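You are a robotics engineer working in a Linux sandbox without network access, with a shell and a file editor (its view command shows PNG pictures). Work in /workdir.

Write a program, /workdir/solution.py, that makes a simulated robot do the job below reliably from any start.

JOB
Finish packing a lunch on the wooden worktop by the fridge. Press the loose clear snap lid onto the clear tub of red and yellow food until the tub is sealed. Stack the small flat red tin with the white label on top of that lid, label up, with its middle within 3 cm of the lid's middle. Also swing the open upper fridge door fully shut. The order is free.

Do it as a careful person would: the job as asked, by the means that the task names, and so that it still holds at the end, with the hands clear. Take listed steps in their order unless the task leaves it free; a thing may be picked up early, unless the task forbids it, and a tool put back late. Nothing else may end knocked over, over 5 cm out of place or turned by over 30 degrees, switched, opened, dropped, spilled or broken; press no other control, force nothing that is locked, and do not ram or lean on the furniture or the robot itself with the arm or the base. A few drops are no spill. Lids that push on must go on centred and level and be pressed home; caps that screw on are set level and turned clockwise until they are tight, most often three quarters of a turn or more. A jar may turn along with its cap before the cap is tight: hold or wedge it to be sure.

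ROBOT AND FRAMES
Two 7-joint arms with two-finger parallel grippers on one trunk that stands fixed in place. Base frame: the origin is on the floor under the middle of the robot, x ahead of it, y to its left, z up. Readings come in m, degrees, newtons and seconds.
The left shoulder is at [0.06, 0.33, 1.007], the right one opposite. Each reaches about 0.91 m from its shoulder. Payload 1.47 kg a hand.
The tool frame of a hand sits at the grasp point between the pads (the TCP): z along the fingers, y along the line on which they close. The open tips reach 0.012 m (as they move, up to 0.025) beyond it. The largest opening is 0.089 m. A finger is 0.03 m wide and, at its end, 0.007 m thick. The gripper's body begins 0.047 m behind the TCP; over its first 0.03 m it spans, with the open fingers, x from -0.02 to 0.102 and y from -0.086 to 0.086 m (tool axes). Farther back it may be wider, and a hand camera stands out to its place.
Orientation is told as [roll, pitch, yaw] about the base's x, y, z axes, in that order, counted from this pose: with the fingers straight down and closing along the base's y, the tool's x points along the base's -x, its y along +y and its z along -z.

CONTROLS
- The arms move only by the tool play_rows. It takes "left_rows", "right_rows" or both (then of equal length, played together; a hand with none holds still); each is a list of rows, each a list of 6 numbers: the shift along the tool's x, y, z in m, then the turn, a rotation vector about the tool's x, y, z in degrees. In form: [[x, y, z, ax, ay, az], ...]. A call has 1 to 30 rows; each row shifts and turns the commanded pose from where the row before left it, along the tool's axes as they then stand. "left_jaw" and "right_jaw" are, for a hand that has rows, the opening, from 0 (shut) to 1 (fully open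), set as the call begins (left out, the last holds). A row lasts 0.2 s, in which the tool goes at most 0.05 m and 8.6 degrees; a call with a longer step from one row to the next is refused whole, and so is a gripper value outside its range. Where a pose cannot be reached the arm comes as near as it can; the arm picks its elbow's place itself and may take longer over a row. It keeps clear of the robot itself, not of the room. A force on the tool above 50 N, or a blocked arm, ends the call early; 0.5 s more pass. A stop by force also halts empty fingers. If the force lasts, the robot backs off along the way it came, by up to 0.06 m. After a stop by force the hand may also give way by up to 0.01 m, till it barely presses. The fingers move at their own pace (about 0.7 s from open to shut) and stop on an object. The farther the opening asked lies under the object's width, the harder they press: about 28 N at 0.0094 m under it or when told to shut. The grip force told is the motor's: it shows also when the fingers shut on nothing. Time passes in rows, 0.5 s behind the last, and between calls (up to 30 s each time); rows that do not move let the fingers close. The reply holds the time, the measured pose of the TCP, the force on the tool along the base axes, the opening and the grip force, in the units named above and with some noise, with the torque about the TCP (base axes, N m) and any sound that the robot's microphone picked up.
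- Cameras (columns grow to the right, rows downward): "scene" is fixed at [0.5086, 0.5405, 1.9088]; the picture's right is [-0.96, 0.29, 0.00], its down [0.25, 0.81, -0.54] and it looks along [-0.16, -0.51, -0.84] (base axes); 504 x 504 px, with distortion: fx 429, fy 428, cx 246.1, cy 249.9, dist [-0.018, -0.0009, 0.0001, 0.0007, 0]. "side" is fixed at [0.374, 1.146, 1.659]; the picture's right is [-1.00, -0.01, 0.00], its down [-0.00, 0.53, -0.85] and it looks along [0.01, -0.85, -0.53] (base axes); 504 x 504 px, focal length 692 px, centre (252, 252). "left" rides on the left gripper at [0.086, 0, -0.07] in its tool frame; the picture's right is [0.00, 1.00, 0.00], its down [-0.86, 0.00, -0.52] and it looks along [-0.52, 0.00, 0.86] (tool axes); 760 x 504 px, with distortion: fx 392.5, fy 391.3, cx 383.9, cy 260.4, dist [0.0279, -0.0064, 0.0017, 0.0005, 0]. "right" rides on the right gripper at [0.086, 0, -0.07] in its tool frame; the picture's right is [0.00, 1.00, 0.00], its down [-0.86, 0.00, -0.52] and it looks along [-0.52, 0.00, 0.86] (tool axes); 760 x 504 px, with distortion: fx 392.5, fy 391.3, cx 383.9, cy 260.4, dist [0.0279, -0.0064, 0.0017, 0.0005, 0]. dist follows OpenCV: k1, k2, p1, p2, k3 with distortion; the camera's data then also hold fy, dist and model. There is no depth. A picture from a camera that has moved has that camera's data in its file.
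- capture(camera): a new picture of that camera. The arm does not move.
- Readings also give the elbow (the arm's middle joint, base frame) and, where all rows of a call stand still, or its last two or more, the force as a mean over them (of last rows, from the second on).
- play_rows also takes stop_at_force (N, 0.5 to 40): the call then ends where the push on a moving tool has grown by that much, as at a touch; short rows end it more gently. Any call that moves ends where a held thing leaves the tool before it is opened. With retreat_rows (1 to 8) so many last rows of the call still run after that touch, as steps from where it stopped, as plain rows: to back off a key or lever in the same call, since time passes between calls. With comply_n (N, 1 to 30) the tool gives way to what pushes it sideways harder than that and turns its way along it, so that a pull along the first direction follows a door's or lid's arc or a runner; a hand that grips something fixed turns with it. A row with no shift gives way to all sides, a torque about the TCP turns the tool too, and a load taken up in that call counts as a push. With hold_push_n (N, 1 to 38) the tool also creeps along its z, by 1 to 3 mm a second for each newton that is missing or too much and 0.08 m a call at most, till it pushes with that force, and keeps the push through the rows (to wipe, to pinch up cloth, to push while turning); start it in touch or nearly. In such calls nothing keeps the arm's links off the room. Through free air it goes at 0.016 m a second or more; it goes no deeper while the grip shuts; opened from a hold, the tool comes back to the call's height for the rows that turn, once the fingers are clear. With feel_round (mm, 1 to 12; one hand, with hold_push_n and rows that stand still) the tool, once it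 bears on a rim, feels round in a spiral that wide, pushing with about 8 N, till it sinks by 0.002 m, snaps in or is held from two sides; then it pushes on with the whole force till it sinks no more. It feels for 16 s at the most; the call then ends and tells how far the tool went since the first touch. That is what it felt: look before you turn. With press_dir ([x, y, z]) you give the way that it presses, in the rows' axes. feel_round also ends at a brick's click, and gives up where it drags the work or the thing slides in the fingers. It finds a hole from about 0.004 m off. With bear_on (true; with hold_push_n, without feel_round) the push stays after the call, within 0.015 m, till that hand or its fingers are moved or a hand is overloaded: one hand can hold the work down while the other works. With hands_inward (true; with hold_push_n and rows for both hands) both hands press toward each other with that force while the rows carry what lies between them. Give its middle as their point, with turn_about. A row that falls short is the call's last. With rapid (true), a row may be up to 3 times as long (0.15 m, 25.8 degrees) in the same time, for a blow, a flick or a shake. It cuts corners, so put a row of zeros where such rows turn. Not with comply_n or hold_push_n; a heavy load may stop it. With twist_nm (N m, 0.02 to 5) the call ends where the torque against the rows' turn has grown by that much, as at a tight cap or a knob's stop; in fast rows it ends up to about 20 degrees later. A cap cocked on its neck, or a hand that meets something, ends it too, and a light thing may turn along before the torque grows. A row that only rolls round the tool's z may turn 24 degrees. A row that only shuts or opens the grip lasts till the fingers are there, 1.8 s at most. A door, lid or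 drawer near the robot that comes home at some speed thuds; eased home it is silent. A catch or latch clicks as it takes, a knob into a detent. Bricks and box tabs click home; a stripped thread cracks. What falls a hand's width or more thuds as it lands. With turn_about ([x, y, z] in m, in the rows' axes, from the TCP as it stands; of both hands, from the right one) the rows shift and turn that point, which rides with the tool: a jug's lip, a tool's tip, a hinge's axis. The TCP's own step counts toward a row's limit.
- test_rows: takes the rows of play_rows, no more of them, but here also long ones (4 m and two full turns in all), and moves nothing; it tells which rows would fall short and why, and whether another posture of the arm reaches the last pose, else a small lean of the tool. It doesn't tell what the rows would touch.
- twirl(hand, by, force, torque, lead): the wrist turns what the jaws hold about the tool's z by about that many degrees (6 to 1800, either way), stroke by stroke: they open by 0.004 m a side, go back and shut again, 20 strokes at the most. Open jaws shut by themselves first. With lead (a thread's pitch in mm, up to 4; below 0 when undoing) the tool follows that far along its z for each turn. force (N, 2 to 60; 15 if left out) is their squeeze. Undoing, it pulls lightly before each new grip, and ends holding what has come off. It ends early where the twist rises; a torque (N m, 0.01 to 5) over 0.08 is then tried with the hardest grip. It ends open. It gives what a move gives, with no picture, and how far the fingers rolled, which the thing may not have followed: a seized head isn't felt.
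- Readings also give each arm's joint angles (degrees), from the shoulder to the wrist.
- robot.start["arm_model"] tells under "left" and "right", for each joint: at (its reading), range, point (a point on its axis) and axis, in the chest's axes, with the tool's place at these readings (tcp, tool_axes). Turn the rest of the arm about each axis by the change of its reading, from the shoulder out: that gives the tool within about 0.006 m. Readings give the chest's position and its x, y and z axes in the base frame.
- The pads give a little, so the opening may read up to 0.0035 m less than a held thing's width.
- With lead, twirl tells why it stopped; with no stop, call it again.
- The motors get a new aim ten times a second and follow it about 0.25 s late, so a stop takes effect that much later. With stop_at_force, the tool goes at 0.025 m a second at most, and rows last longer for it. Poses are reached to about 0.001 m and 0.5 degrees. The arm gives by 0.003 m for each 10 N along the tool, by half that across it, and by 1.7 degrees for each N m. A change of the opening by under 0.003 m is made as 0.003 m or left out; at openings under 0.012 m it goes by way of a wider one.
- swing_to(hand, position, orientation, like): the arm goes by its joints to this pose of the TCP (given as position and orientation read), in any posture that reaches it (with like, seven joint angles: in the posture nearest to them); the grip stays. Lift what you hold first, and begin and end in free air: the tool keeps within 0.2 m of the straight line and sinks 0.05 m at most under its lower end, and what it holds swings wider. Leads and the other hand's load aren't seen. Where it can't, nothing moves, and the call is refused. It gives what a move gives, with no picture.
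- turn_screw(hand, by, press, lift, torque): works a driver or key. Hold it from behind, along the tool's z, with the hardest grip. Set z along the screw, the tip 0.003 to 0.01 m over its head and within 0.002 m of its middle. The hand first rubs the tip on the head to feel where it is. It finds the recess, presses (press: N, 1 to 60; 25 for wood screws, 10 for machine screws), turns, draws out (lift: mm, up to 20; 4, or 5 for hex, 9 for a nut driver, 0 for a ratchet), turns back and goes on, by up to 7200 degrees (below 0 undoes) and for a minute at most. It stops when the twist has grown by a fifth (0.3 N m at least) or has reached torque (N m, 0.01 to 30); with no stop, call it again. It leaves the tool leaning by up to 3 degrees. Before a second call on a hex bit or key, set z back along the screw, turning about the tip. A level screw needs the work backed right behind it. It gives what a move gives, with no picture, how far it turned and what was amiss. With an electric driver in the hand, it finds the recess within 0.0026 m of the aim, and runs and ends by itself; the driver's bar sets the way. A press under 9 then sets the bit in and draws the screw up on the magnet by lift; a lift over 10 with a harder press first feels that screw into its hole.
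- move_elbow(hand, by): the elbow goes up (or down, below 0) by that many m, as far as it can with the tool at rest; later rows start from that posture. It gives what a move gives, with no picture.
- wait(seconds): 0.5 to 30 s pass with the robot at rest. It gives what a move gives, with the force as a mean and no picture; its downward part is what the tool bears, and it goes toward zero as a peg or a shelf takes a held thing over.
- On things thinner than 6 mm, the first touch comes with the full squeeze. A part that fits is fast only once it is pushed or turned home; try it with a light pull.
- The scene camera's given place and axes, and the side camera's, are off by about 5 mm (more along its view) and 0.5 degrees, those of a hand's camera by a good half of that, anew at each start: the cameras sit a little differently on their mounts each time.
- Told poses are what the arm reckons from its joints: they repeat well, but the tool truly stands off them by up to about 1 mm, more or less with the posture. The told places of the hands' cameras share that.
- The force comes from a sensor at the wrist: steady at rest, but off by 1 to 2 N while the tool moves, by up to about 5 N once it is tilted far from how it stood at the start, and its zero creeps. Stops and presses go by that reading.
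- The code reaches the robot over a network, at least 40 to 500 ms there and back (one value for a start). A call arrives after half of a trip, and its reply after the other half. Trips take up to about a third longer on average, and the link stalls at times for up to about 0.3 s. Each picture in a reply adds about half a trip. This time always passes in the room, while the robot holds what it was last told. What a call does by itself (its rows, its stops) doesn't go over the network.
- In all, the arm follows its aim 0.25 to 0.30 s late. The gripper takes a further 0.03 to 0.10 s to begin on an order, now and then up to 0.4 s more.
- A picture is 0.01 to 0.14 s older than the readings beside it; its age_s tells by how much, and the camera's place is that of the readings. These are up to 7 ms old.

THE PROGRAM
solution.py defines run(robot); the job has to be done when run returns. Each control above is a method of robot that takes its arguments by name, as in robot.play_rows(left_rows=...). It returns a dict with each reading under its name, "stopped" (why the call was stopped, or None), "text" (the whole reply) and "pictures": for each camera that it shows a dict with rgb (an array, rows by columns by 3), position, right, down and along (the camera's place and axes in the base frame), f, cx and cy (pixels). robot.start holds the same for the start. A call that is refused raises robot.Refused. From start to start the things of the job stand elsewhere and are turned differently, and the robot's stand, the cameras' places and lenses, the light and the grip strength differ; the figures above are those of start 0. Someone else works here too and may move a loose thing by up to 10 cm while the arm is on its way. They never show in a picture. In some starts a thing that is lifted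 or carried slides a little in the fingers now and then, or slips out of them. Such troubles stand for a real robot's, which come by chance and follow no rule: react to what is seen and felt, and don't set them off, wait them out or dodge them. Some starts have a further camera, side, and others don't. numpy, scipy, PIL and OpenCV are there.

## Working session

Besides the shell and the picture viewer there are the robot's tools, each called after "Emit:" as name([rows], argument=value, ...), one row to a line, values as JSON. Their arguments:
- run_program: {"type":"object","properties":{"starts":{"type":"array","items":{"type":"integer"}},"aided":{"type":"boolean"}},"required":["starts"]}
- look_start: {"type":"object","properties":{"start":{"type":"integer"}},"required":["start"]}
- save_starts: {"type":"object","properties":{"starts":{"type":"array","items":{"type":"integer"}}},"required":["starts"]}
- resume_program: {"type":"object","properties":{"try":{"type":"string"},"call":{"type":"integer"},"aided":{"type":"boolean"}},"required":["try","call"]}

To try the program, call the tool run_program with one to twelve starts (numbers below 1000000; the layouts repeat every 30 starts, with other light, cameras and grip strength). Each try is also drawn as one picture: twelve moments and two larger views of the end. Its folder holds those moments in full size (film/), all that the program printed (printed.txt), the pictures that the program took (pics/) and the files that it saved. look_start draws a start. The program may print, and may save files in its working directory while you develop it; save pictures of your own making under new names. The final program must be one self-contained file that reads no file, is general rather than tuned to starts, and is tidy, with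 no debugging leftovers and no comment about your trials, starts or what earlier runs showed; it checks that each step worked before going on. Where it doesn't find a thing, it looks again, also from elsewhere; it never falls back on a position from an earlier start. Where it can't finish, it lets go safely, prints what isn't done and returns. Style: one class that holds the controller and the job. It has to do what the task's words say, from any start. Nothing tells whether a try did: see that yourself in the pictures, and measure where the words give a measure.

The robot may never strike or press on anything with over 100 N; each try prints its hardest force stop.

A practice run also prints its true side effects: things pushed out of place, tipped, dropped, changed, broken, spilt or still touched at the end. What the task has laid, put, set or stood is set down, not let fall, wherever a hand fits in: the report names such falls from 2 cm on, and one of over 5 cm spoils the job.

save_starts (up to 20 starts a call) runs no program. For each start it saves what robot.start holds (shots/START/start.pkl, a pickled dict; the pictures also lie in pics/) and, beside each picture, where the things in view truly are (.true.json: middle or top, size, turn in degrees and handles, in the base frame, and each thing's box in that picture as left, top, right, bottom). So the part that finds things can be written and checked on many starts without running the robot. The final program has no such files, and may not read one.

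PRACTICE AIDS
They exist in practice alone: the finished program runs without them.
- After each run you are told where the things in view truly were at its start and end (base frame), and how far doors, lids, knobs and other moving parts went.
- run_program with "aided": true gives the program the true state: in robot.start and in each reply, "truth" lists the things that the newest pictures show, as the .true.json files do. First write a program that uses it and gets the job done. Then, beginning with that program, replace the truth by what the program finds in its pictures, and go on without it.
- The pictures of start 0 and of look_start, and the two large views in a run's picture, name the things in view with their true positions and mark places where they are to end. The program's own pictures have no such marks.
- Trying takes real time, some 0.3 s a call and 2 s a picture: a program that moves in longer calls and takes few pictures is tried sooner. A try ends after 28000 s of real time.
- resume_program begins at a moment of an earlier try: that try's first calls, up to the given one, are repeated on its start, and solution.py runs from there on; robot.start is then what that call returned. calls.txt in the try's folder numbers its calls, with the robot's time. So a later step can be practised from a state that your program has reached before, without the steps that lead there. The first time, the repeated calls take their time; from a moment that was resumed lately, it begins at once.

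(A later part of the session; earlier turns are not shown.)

View /tmp/m.png

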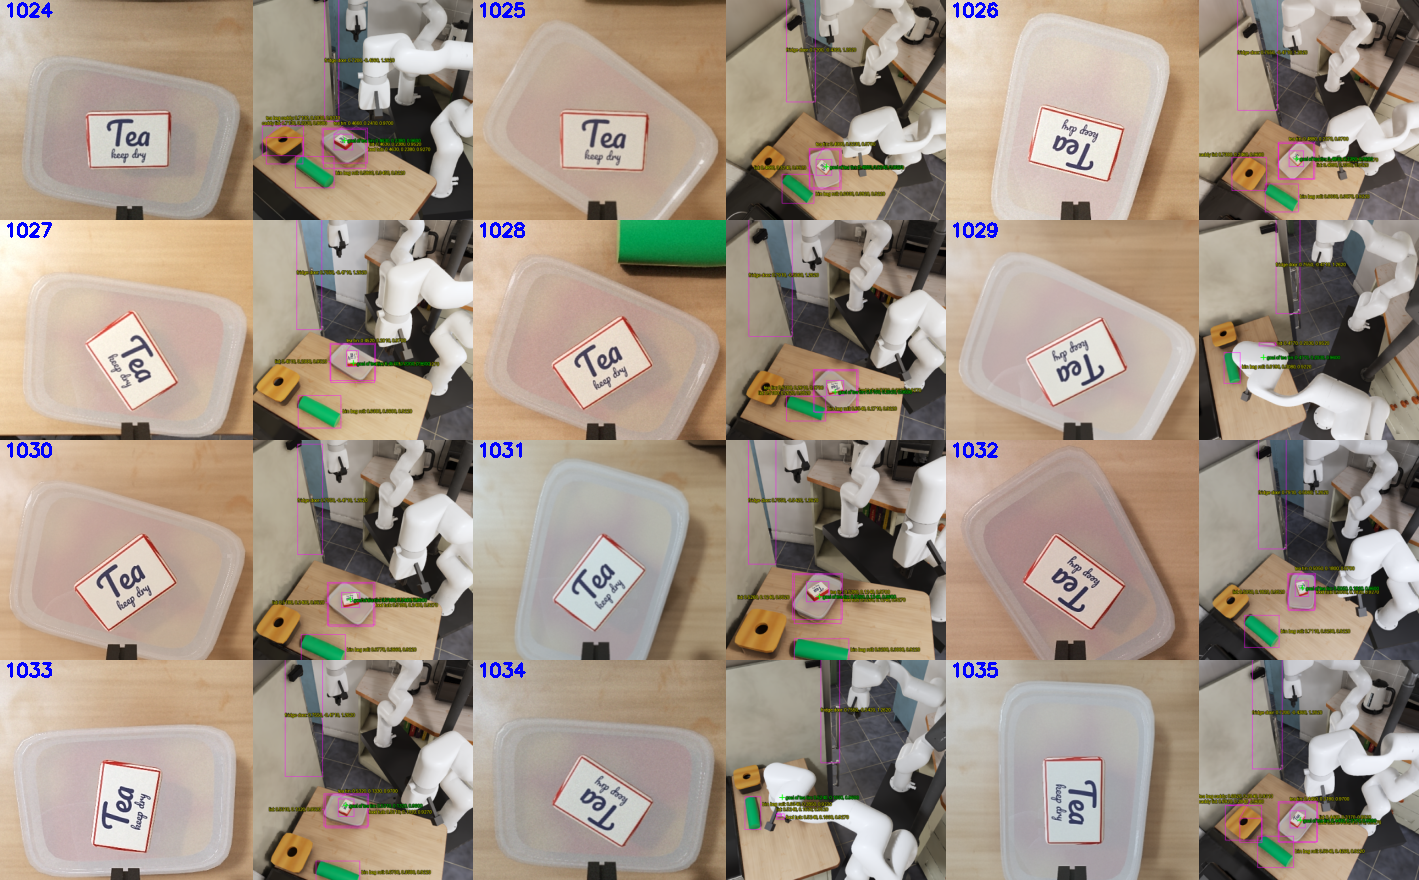

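Emit:
run_program(starts=[1036,1037,1038,1039,1040,1041,1042,1043,1044,1045,1046,1047])

```text
start 1036: the program ran to its end; ended at 221 s after 130 calls; force stops 0; side effects: none; picture: runs/074_start1036/film.png
truly, at the start (base frame, m): fridge door middle [0.669, -0.622, 1.262], turned to 35.0 degrees (shut 0.0, open 112.0); food tub middle [0.491, 0.269, 0.927], turned -145.0 degrees; tea tin middle [0.663, 0.156, 0.913], turned 157.0 degrees; lid middle [0.332, 0.332, 0.905], turned 45.0 degrees
truly, at the end (base frame, m): fridge door middle [0.755, -0.471, 1.262], turned to 0.0 degrees (shut 0.0, open 112.0); food tub middle [0.492, 0.269, 0.927], turned -145.0 degrees; tea tin middle [0.492, 0.27, 0.97], turned 157.0 degrees; lid middle [0.492, 0.269, 0.952], turned 35.0 degrees; bin bag roll middle [0.598, 0.392, 0.922], turned 135.0 degrees; caddy lid middle [0.726, 0.25, 0.968], turned 45.0 degrees; utensil unit top drawer middle [0.505, 0.346, 0.767], slid to 0.0 (shut 0.0, open 0.384); tea bag caddy middle [0.726, 0.25, 0.931], turned 45.0 degrees
truly, parts that move: fridge door turns from 0 (shut) to 112 (open) degrees: 35 at the start, -0 to 35 on the way, 0 at the end; utensil unit top drawer slides from 0 (shut) to 384 (open) mm: 0 at the start, 0 to 0 on the way, 0 at the end; minute timer knob turns from 0 (shut) to 300 (open) degrees: 0 at the start, 0 to 0 on the way, 0 at the end; warming drawer knob turns from 0 (shut) to 80 (open) degrees: -0 at the start, -0 to -0 on the way, -0 at the end; utensil unit middle drawer slides from 0 (shut) to 384 (open) mm: 0 at the start, 0 to 0 on the way, 0 at the end; contact grill lid turns from 0 (shut) to 98 (open) degrees: -0 at the start, -0 to -0 on the way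, -0 at the end; contact grill dial turns from 0 (shut) to 160 (open) degrees: 0 at the start, 0 to 0 on the way, 0 at the end

start 1037: the program ran to its end; ended at 219 s after 125 calls; force stops 0; side effects: none; picture: runs/074_start1037/film.png
truly, at the start (base frame, m): fridge door middle [0.669, -0.622, 1.262], turned to 35.0 degrees (shut 0.0, open 112.0); food tub middle [0.516, 0.242, 0.927], turned -150.0 degrees; tea tin middle [0.635, 0.024, 0.913], turned 81.0 degrees; lid middle [0.332, 0.332, 0.905], turned 45.0 degrees; bin bag roll middle [0.621, 0.369, 0.922], turned 135.0 degrees; caddy lid middle [0.748, 0.228, 0.968], turned 45.0 degrees; tea bag caddy middle [0.748, 0.228, 0.931], turned 45.0 degrees
truly, at the end (base frame, m): fridge door middle [0.755, -0.471, 1.262], turned to 0.0 degrees (shut 0.0, open 112.0); food tub middle [0.516, 0.242, 0.927], turned -150.0 degrees; tea tin middle [0.517, 0.241, 0.97], turned 87.0 degrees; lid middle [0.516, 0.242, 0.952], turned 30.0 degrees; bin bag roll middle [0.621, 0.369, 0.922], turned 135.0 degrees; caddy lid middle [0.748, 0.228, 0.968], turned 45.0 degrees
truly, parts that move: fridge door turns from 0 (shut) to 112 (open) degrees: 35 at the start, -0 to 35 on the way, 0 at the end; contact grill lid turns from 0 (shut) to 98 (open) degrees: -0 at the start, -0 to -0 on the way, -0 at the end

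start 1038: the program ran to its end; ended at 814 s after 370 calls; force stops 0; side effects: herb tin tipped; herb tin was dropped, not set down; picture: runs/074_start1038/film.png
truly, at the start (base frame, m): fridge door middle [0.669, -0.622, 1.262], turned to 35.0 degrees (shut 0.0, open 112.0); food tub middle [0.525, 0.176, 0.927], turned 16.0 degrees; tea tin middle [0.573, -0.005, 0.913], turned -156.0 degrees; lid middle [0.332, 0.332, 0.905], turned 45.0 degrees; bin bag roll middle [0.615, 0.303, 0.922], turned 135.0 degrees; caddy lid middle [0.742, 0.162, 0.968], turned 45.0 degrees
truly, at the end (base frame, m): fridge door middle [0.755, -0.471, 1.262], turned to 0.0 degrees (shut 0.0, open 112.0); food tub middle [0.526, 0.176, 0.927], turned 16.0 degrees; tea tin middle [0.196, -0.021, 0.059], turned 133.0 degrees; lid middle [0.526, 0.176, 0.952], turned 16.0 degrees; bin bag roll middle [0.615, 0.303, 0.922], turned 135.0 degrees
truly, parts that move: fridge door turns from 0 (shut) to 112 (open) degrees: 35 at the start, -0 to 35 on the way, 0 at the end; minute timer knob turns from 0 (shut) to 300 (open) degrees: 0 at the start, 0 to 0 on the way, 0 at the end; warming drawer knob turns from 0 (shut) to 80 (open) degrees: -0 at the start, -0 to -0 on the way, -0 at the end
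Setback (stack the tin): the tin slipped out
Setback (stack the tin): the lid or the tin could not be measured
Setback (stack the tin): the lid or the tin could not be measured
Setback (stack the tin): the lid or the tin could not be measured
Setback (stack the tin): the lid or the tin could not be measured
Setback (stack the tin): the lid or the tin could not be measured
NOT DONE (stack the tin): the lid or the tin could not be measured

start 1039: the program ran to its end; ended at 259 s after 129 calls; force stops 0; side effects: none; picture: runs/074_start1039/film.png
truly, at the start (base frame, m): fridge door middle [0.669, -0.622, 1.262], turned to 35.0 degrees (shut 0.0, open 112.0); food tub middle [0.446, 0.216, 0.927], turned -128.0 degrees; tea tin middle [0.552, 0.318, 0.913], turned -56.0 degrees; lid middle [0.332, 0.332, 0.905], turned 45.0 degrees; caddy lid middle [0.717, 0.259, 0.968], turned 45.0 degrees; bin bag roll middle [0.59, 0.4, 0.922], turned 135.0 degrees
truly, at the end (base frame, m): fridge door middle [0.755, -0.471, 1.262], turned to 0.0 degrees (shut 0.0, open 112.0); food tub middle [0.448, 0.215, 0.927], turned -128.0 degrees; tea tin middle [0.449, 0.215, 0.97], turned -56.0 degrees; lid middle [0.448, 0.215, 0.952], turned 52.0 degrees; bin bag roll middle [0.59, 0.4, 0.922], turned 135.0 degrees; caddy lid middle [0.717, 0.259, 0.968], turned 45.0 degrees; utensil unit top drawer middle [0.505, 0.346, 0.767], slid to 0.0 (shut 0.0, open 0.384); tea bag caddy middle [0.717, 0.259, 0.931], turned 45.0 degrees
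truly, parts that move: fridge door turns from 0 (shut) to 112 (open) degrees: 35 at the start, -0 to 35 on the way, 0 at the end; utensil unit top drawer slides from 0 (shut) to 384 (open) mm: 0 at the start, 0 to 0 on the way, 0 at the end; tea cupboard door turns from 0 (shut) to 88 (open) degrees: 0 at the start, 0 to 0 on the way, 0 at the end; minute timer knob turns from 0 (shut) to 300 (open) degrees: 0 at the start, 0 to 0 on the way, 0 at the end; contact grill dial turns from 0 (shut) to 160 (open) degrees: 0 at the start, 0 to 0 on the way, 0 at the end; warming drawer knob turns from 0 (shut) to 80 (open) degrees: -0 at the start, -0 to -0 on the way, -0 at the end; grill knob turns from 0 (shut) to 160 (open) degrees: 0 at the start, 0 to 0 on the way, 0 at the end; utensil unit middle drawer slides from 0 (shut) to 384 (open) mm: 0 at the start, 0 to 0 on the way, 0 at the end

start 1040: the program ran to its end; ended at 221 s after 130 calls; force stops 0; side effects: none; picture: runs/074_start1040/film.png
truly, at the start (base frame, m): fridge door middle [0.669, -0.622, 1.262], turned to 35.0 degrees (shut 0.0, open 112.0); food tub middle [0.542, 0.167, 0.927], turned 37.0 degrees; tea tin middle [0.678, 0.035, 0.913], turned -138.0 degrees; lid middle [0.332, 0.332, 0.905], turned 45.0 degrees; caddy lid middle [0.76, 0.216, 0.968], turned 45.0 degrees; tea bag caddy middle [0.76, 0.216, 0.931], turned 45.0 degrees; bin bag roll middle [0.633, 0.357, 0.922], turned 135.0 degrees
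truly, at the end (base frame, m): fridge door middle [0.755, -0.471, 1.262], turned to 0.0 degrees (shut 0.0, open 112.0); food tub middle [0.543, 0.168, 0.927], turned 37.0 degrees; tea tin middle [0.541, 0.17, 0.97], turned -138.0 degrees; lid middle [0.543, 0.168, 0.952], turned 37.0 degrees; bin bag roll middle [0.633, 0.357, 0.922], turned 135.0 degrees
truly, parts that move: fridge door turns from 0 (shut) to 112 (open) degrees: 35 at the start, -0 to 35 on the way, 0 at the end

start 1041: the program ran to its end; ended at 471 s after 229 calls; force stops 0; side effects: none; picture: runs/074_start1041/film.png
truly, at the start (base frame, m): fridge door middle [0.669, -0.622, 1.262], turned to 35.0 degrees (shut 0.0, open 112.0); food tub middle [0.487, 0.221, 0.927], turned 45.0 degrees; tea tin middle [0.658, 0.044, 0.913], turned 39.0 degrees; lid middle [0.332, 0.332, 0.905], turned 45.0 degrees
truly, at the end (base frame, m): fridge door middle [0.755, -0.471, 1.262], turned to 0.0 degrees (shut 0.0, open 112.0); food tub middle [0.487, 0.219, 0.927], turned 45.0 degrees; tea tin middle [0.486, 0.218, 0.97], turned 59.0 degrees; lid middle [0.487, 0.219, 0.952], turned 44.0 degrees; bin bag roll middle [0.628, 0.362, 0.922], turned 135.0 degrees; utensil unit top drawer middle [0.505, 0.346, 0.767], slid to 0.0 (shut 0.0, open 0.384)
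truly, parts that move: fridge door turns from 0 (shut) to 112 (open) degrees: 35 at the start, -0 to 35 on the way, 0 at the end; utensil unit top drawer slides from 0 (shut) to 384 (open) mm: 0 at the start, 0 to 0 on the way, 0 at the end; utensil unit middle drawer slides from 0 (shut) to 384 (open) mm: 0 at the start, 0 to 0 on the way, 0 at the end; minute timer knob turns from 0 (shut) to 300 (open) degrees: 0 at the start, 0 to 0 on the way, 0 at the end
Setback (stack the tin): the tin slipped out
Setback (stack the tin): the tin slipped out
Setback (stack the tin): the tin was not caught

start 1042: the program ran to its end; ended at 238 s after 134 calls; force stops 0; side effects: none; picture: runs/074_start1042/film.png
truly, at the start (base frame, m): fridge door middle [0.669, -0.622, 1.262], turned to 35.0 degrees (shut 0.0, open 112.0); food tub middle [0.519, 0.283, 0.927], turned 129.0 degrees; tea tin middle [0.604, 0.08, 0.913], turned 16.0 degrees; lid middle [0.332, 0.332, 0.905], turned 45.0 degrees
truly, at the end (base frame, m): fridge door middle [0.755, -0.471, 1.262], turned to 0.0 degrees (shut 0.0, open 112.0); food tub middle [0.521, 0.281, 0.927], turned 129.0 degrees; tea tin middle [0.521, 0.283, 0.97], turned 16.0 degrees; lid middle [0.521, 0.281, 0.952], turned -52.0 degrees; bin bag roll middle [0.616, 0.374, 0.922], turned 135.0 degrees; utensil unit top drawer middle [0.505, 0.346, 0.767], slid to 0.0 (shut 0.0, open 0.384); caddy lid middle [0.743, 0.232, 0.968], turned 45.0 degrees
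truly, parts that move: fridge door turns from 0 (shut) to 112 (open) degrees: 35 at the start, -0 to 35 on the way, 0 at the end; utensil unit top drawer slides from 0 (shut) to 384 (open) mm: 0 at the start, 0 to 0 on the way, 0 at the end; utensil unit middle drawer slides from 0 (shut) to 384 (open) mm: 0 at the start, 0 to 0 on the way, 0 at the end; contact grill lid turns from 0 (shut) to 98 (open) degrees: -0 at the start, -0 to -0 on the way, -0 at the end; minute timer knob turns from 0 (shut) to 300 (open) degrees: 0 at the start, 0 to 0 on the way, 0 at the end; warming drawer knob turns from 0 (shut) to 80 (open) degrees: -0 at the start, -0 to -0 on the way, -0 at the end

start 1043: the program ran to its end; ended at 198 s after 121 calls; force stops 0; side effects: none; picture: runs/074_start1043/film.png
truly, at the start (base frame, m): fridge door middle [0.669, -0.693, 1.262], turned to 35.0 degrees (shut 0.0, open 112.0); food tub middle [0.491, 0.152, 0.927], turned -9.0 degrees; tea tin middle [0.579, -0.053, 0.913], turned -51.0 degrees; lid middle [0.332, 0.262, 0.905], turned 45.0 degrees
truly, at the end (base frame, m): fridge door middle [0.755, -0.542, 1.262], turned to 0.0 degrees (shut 0.0, open 112.0); food tub middle [0.493, 0.152, 0.927], turned -9.0 degrees; tea tin middle [0.494, 0.151, 0.97], turned -52.0 degrees; lid middle [0.493, 0.152, 0.952], turned -8.0 degrees; bin bag roll middle [0.627, 0.245, 0.922], turned 135.0 degrees
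truly, parts that move: fridge door turns from 0 (shut) to 112 (open) degrees: 35 at the start, -0 to 35 on the way, 0 at the end

start 1044: the program ran to its end; ended at 214 s after 126 calls; force stops 0; side effects: none; picture: runs/074_start1044/film.png
truly, at the start (base frame, m): fridge door middle [0.669, -0.622, 1.262], turned to 35.0 degrees (shut 0.0, open 112.0); food tub middle [0.47, 0.225, 0.927], turned 80.0 degrees; tea tin middle [0.617, 0.114, 0.913], turned 81.0 degrees; lid middle [0.332, 0.332, 0.905], turned 45.0 degrees; caddy lid middle [0.733, 0.242, 0.968], turned 45.0 degrees; bin bag roll middle [0.606, 0.384, 0.922], turned 135.0 degrees; tea bag caddy middle [0.733, 0.242, 0.931], turned 45.0 degrees
truly, at the end (base frame, m): fridge door middle [0.755, -0.471, 1.262], turned to 0.0 degrees (shut 0.0, open 112.0); food tub middle [0.471, 0.224, 0.927], turned 80.0 degrees; tea tin middle [0.472, 0.225, 0.97], turned 81.0 degrees; lid middle [0.471, 0.224, 0.952], turned 80.0 degrees; bin bag roll middle [0.606, 0.384, 0.922], turned 135.0 degrees; caddy lid middle [0.733, 0.242, 0.968], turned 45.0 degrees
truly, parts that move: fridge door turns from 0 (shut) to 112 (open) degrees: 35 at the start, -0 to 35 on the way, 0 at the end

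start 1045: the program ran to its end; ended at 205 s after 126 calls; force stops 0; side effects: none; picture: runs/074_start1045/film.png
truly, at the start (base frame, m): fridge door middle [0.669, -0.622, 1.262], turned to 35.0 degrees (shut 0.0, open 112.0); food tub middle [0.484, 0.223, 0.927], turned 45.0 degrees; tea tin middle [0.522, 0.076, 0.913], turned -52.0 degrees; lid middle [0.332, 0.332, 0.905], turned 45.0 degrees; caddy lid middle [0.753, 0.223, 0.968], turned 45.0 degrees; bin bag roll middle [0.626, 0.364, 0.922], turned 135.0 degrees
truly, at the end (base frame, m): fridge door middle [0.755, -0.471, 1.262], turned to 0.0 degrees (shut 0.0, open 112.0); food tub middle [0.487, 0.221, 0.927], turned 43.0 degrees; tea tin middle [0.487, 0.221, 0.97], turned -52.0 degrees; lid middle [0.487, 0.221, 0.952], turned 44.0 degrees; bin bag roll middle [0.626, 0.364, 0.922], turned 135.0 degrees
truly, parts that move: fridge door turns from 0 (shut) to 112 (open) degrees: 35 at the start, -0 to 35 on the way, 0 at the end

start 1046: the program ran to its end; ended at 249 s after 125 calls; force stops 0; side effects: none; picture: runs/074_start1046/film.png
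truly, at the start (base frame, m): fridge door middle [0.669, -0.622, 1.262], turned to 35.0 degrees (shut 0.0, open 112.0); food tub middle [0.421, 0.189, 0.927], turned 44.0 degrees; tea tin middle [0.593, 0.095, 0.913], turned -113.0 degrees; lid middle [0.332, 0.332, 0.905], turned 45.0 degrees; bin bag roll middle [0.607, 0.296, 0.922], turned 135.0 degrees; caddy lid middle [0.734, 0.154, 0.968], turned 45.0 degrees; tea bag caddy middle [0.734, 0.154, 0.931], turned 45.0 degrees
truly, at the end (base frame, m): fridge door middle [0.755, -0.471, 1.262], turned to 0.0 degrees (shut 0.0, open 112.0); food tub middle [0.421, 0.188, 0.927], turned 44.0 degrees; tea tin middle [0.421, 0.188, 0.97], turned -113.0 degrees; lid middle [0.421, 0.188, 0.952], turned 44.0 degrees; bin bag roll middle [0.607, 0.296, 0.922], turned 135.0 degrees; utensil unit top drawer middle [0.505, 0.346, 0.767], slid to 0.0 (shut 0.0, open 0.384)
truly, parts that move: fridge door turns from 0 (shut) to 112 (open) degrees: 35 at the start, -0 to 35 on the way, 0 at the end; utensil unit top drawer slides from 0 (shut) to 384 (open) mm: 0 at the start, 0 to 0 on the way, 0 at the end; minute timer knob turns from 0 (shut) to 300 (open) degrees: 0 at the start, 0 to 0 on the way, 0 at the end; utensil unit middle drawer slides from 0 (shut) to 384 (open) mm: 0 at the start, 0 to 0 on the way, 0 at the end

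start 1047: the program ran to its end; ended at 216 s after 129 calls; force stops 0; side effects: none; picture: runs/074_start1047/film.png
truly, at the start (base frame, m): fridge door middle [0.669, -0.693, 1.262], turned to 35.0 degrees (shut 0.0, open 112.0); food tub middle [0.494, 0.119, 0.927], turned -104.0 degrees; tea tin middle [0.622, 0.019, 0.913], turned -127.0 degrees; lid middle [0.332, 0.262, 0.905], turned 45.0 degrees; bin bag roll middle [0.625, 0.242, 0.922], turned 135.0 degrees; caddy lid middle [0.752, 0.101, 0.968], turned 45.0 degrees; tea bag caddy middle [0.752, 0.101, 0.931], turned 45.0 degrees
truly, at the end (base frame, m): fridge door middle [0.755, -0.542, 1.262], turned to 0.0 degrees (shut 0.0, open 112.0); food tub middle [0.495, 0.118, 0.927], turned -104.0 degrees; tea tin middle [0.495, 0.118, 0.97], turned -127.0 degrees; lid middle [0.495, 0.118, 0.952], turned 75.0 degrees; bin bag roll middle [0.625, 0.242, 0.922], turned 135.0 degrees
truly, parts that move: fridge door turns from 0 (shut) to 112 (open) degrees: 35 at the start, -0 to 35 on the way, 0 at the end; utensil unit middle drawer slides from 0 (shut) to 384 (open) mm: 0 at the start, 0 to 0 on the way, 0 at the end
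```

```bash
cd /workdir; awk 'NR>=100 && NR<=126' runs/074_start1038/calls.txt | tr '\n' ';'; echo; ls runs/074_start1038/pics | grep png | sed -n 24,36p | tr '\n' ' '; ls runs/074_start1038/film; for r in runs/*_start*; do s=${r##*start}; if [ $((s%30)) = 18 ] && [ -f $r/printed.txt ] && [ ${r:5:3} -ge 044 ]; then echo "$r: $(grep -c 'tin slipped' $r/printed.txt) slips"; fi; done
```

```text
100 171.8 s swing_to;101 171.9 s capture;102 175.4 s swing_to;103 177.4 s play_rows;104 178.9 s swing_to;105 179.0 s capture;106 182.6 s play_rows;107 185.1 s play_rows;108 187.1 s play_rows;109 189.0 s play_rows;110 191.0 s play_rows;111 193.1 s play_rows;112 193.9 s swing_to;113 196.2 s play_rows;114 198.8 s swing_to;115 201.3 s swing_to;116 201.4 s capture;117 203.9 s swing_to;118 204.0 s capture;119 205.9 s swing_to;120 207.8 s swing_to;121 207.8 s capture;122 218.9 s capture;123 226.3 s swing_to;124 228.5 s swing_to;125 230.7 s swing_to;126 230.8 s capture;
095_left.png 097_scene.png 098_left.png 116_left.png 119_left.png 122_left.png 125_left.png 130_left.png 143_left.png 145_left.png 149_left.png 150_scene.png 155_left.png 00_0s.png
01_31s.png
02_79s.png
03_107s.png
04_141s.png
05_196s.png
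06_309s.png
07_443s.png
08_533s.png
09_612s.png
10_715s.png
11_814s.png
runs/058_start288: 0 slips
runs/060_start318: 0 slips
runs/063_start348: 0 slips
runs/064_start348: 0 slips
runs/065_start378: 0 slips
runs/066_start1008: 1 slips
runs/067_start1008: 0 slips
runs/071_start408: 0 slips
runs/074_start1038: 1 slips
```

View /workdir/runs/074_start1038/film.png

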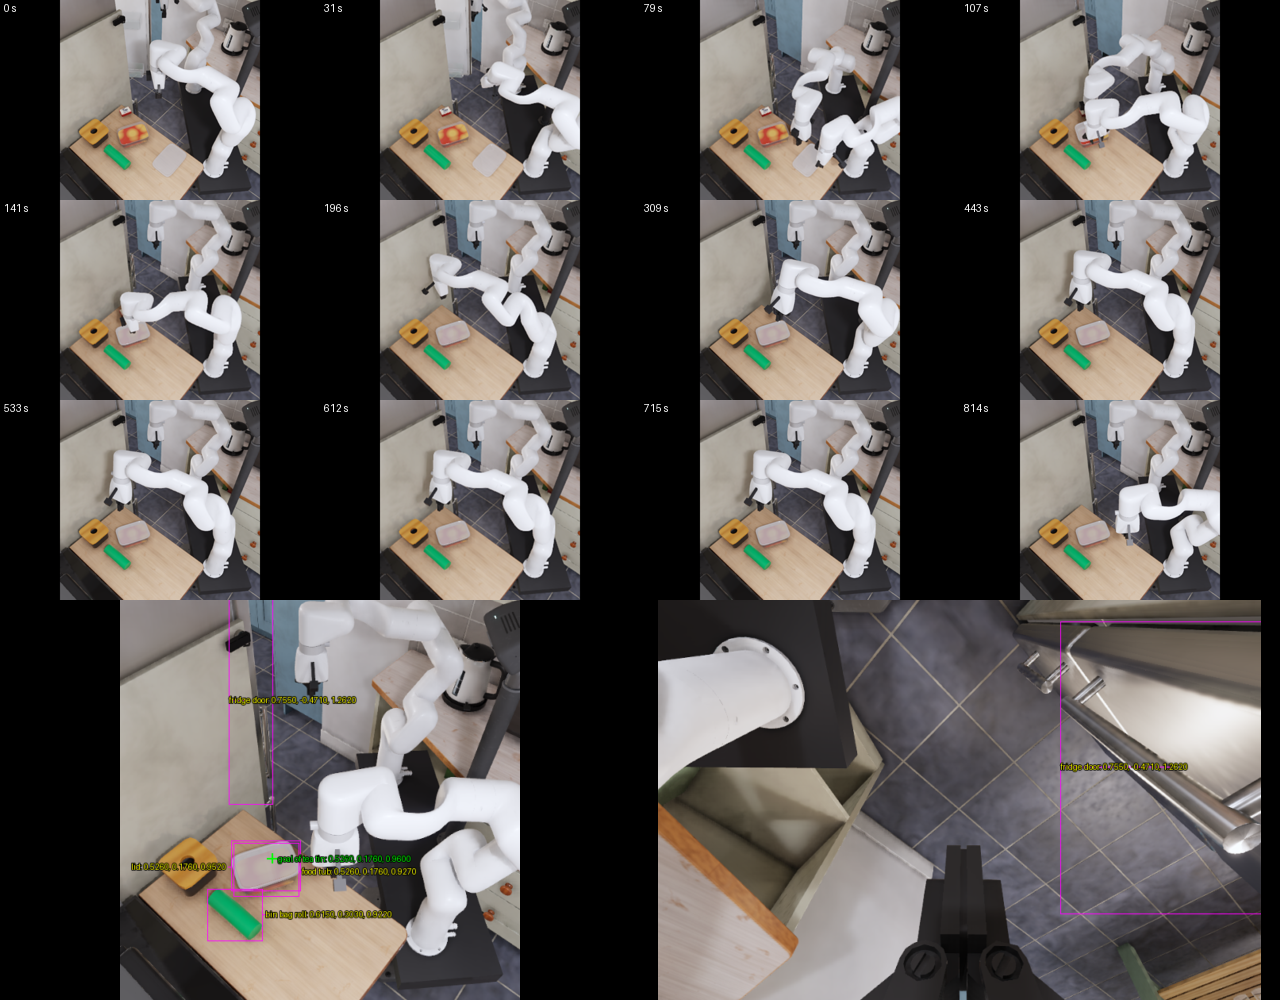

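```bash
cd /workdir; python - <<'EOF'
import cv2,glob,numpy as np
ims=[]
for st in range(1036,1048):
    if st==1038: a=cv2.imread('runs/074_start1038/pics/130_left.png')[60:390,190:570]
    else: a=cv2.imread(sorted(glob.glob(f'runs/074_start{st}/pics/*_left.png'))[-1])[0:330,190:570]
    f=cv2.imread(f'runs/074_start{st}/film.png')[600:1000,120:520]
    im=np.hstack([cv2.resize(a,(253,220),interpolation=cv2.INTER_AREA),cv2.resize(f,(220,220),interpolation=cv2.INTER_AREA)])
    cv2.putText(im,str(st)+(' before grasp' if st==1038 else ''),(4,16),0,.6,(255,0,0),2); ims.append(im)
cv2.imwrite('/tmp/m.png',np.vstack([np.hstack(ims[i:i+3]) for i in range(0,12,3)]))
EOF
cmp solution.py dev/final_v3.py && cmp solution.py runs/074_start1047/solution.py && echo "solution.py is the file that was tried"
```

```text
solution.py is the file that was tried
```

View /tmp/m.png

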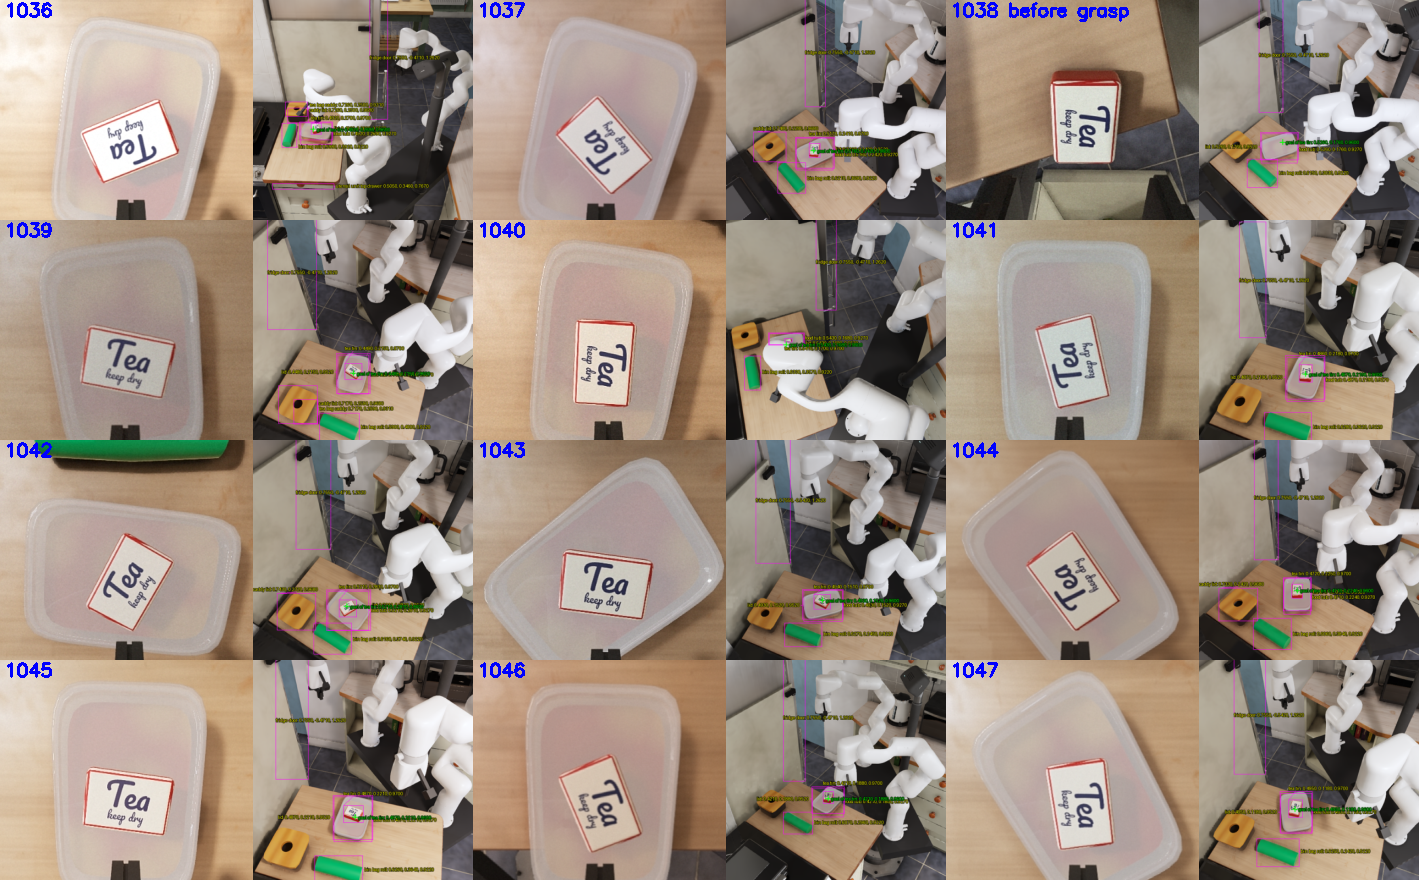

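```bash
cd /workdir && cmp solution.py dev/final_v3.py && echo "identical to final_v3" && python3 -m py_compile solution.py && echo compiles && wc -l solution.py && grep -nE "^class |^def |^import |^from " solution.py && echo "--- file access / truth:" && (grep -nE "open\(|pickle|np\.load|imread|imwrite|\.save\(|truth" solution.py || echo none) && ls
```

```text
identical to final_v3
compiles
1595 solution.py
8:import itertools
10:import cv2
11:import numpy as np
12:from scipy.ndimage import map_coordinates
13:from scipy.optimize import differential_evolution, least_squares
14:from scipy.spatial.transform import Rotation
106:def shift(x=0.0, y=0.0, z=0.0):
112:def turn(axis, degrees):
118:def flat(x, y, z, yaw):
122:def yaw_of(pose):
126:def heading(degrees):
130:def wrap(degrees, period=360.0):
134:def apply(pose, points):
138:def tool_pose(numbers):
150:def tool_numbers(pose):
159:def step_between(a, b):
165:def stepped(pose, row):
171:def block(frame, spans):
177:def skin(name):
185:def tip_reach(opening):
191:def fingertips(opening):
197:def raised(pose):
202:def is_level(pose):
206:def is_high(pose):
211:def best_of(entries):
216:def between(a, b, count):
222:class Setback(Exception):
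226:class LunchPacker:
1594:def run(robot):
--- file access / truth:
none
__pycache__
build.sh
dev
pics
runs
shots
solution.py
src
src_ctx3
src_ctx6
src_ctx7
src_ctx8
src_ctx9
src_v2
src_v3
start0
v
```

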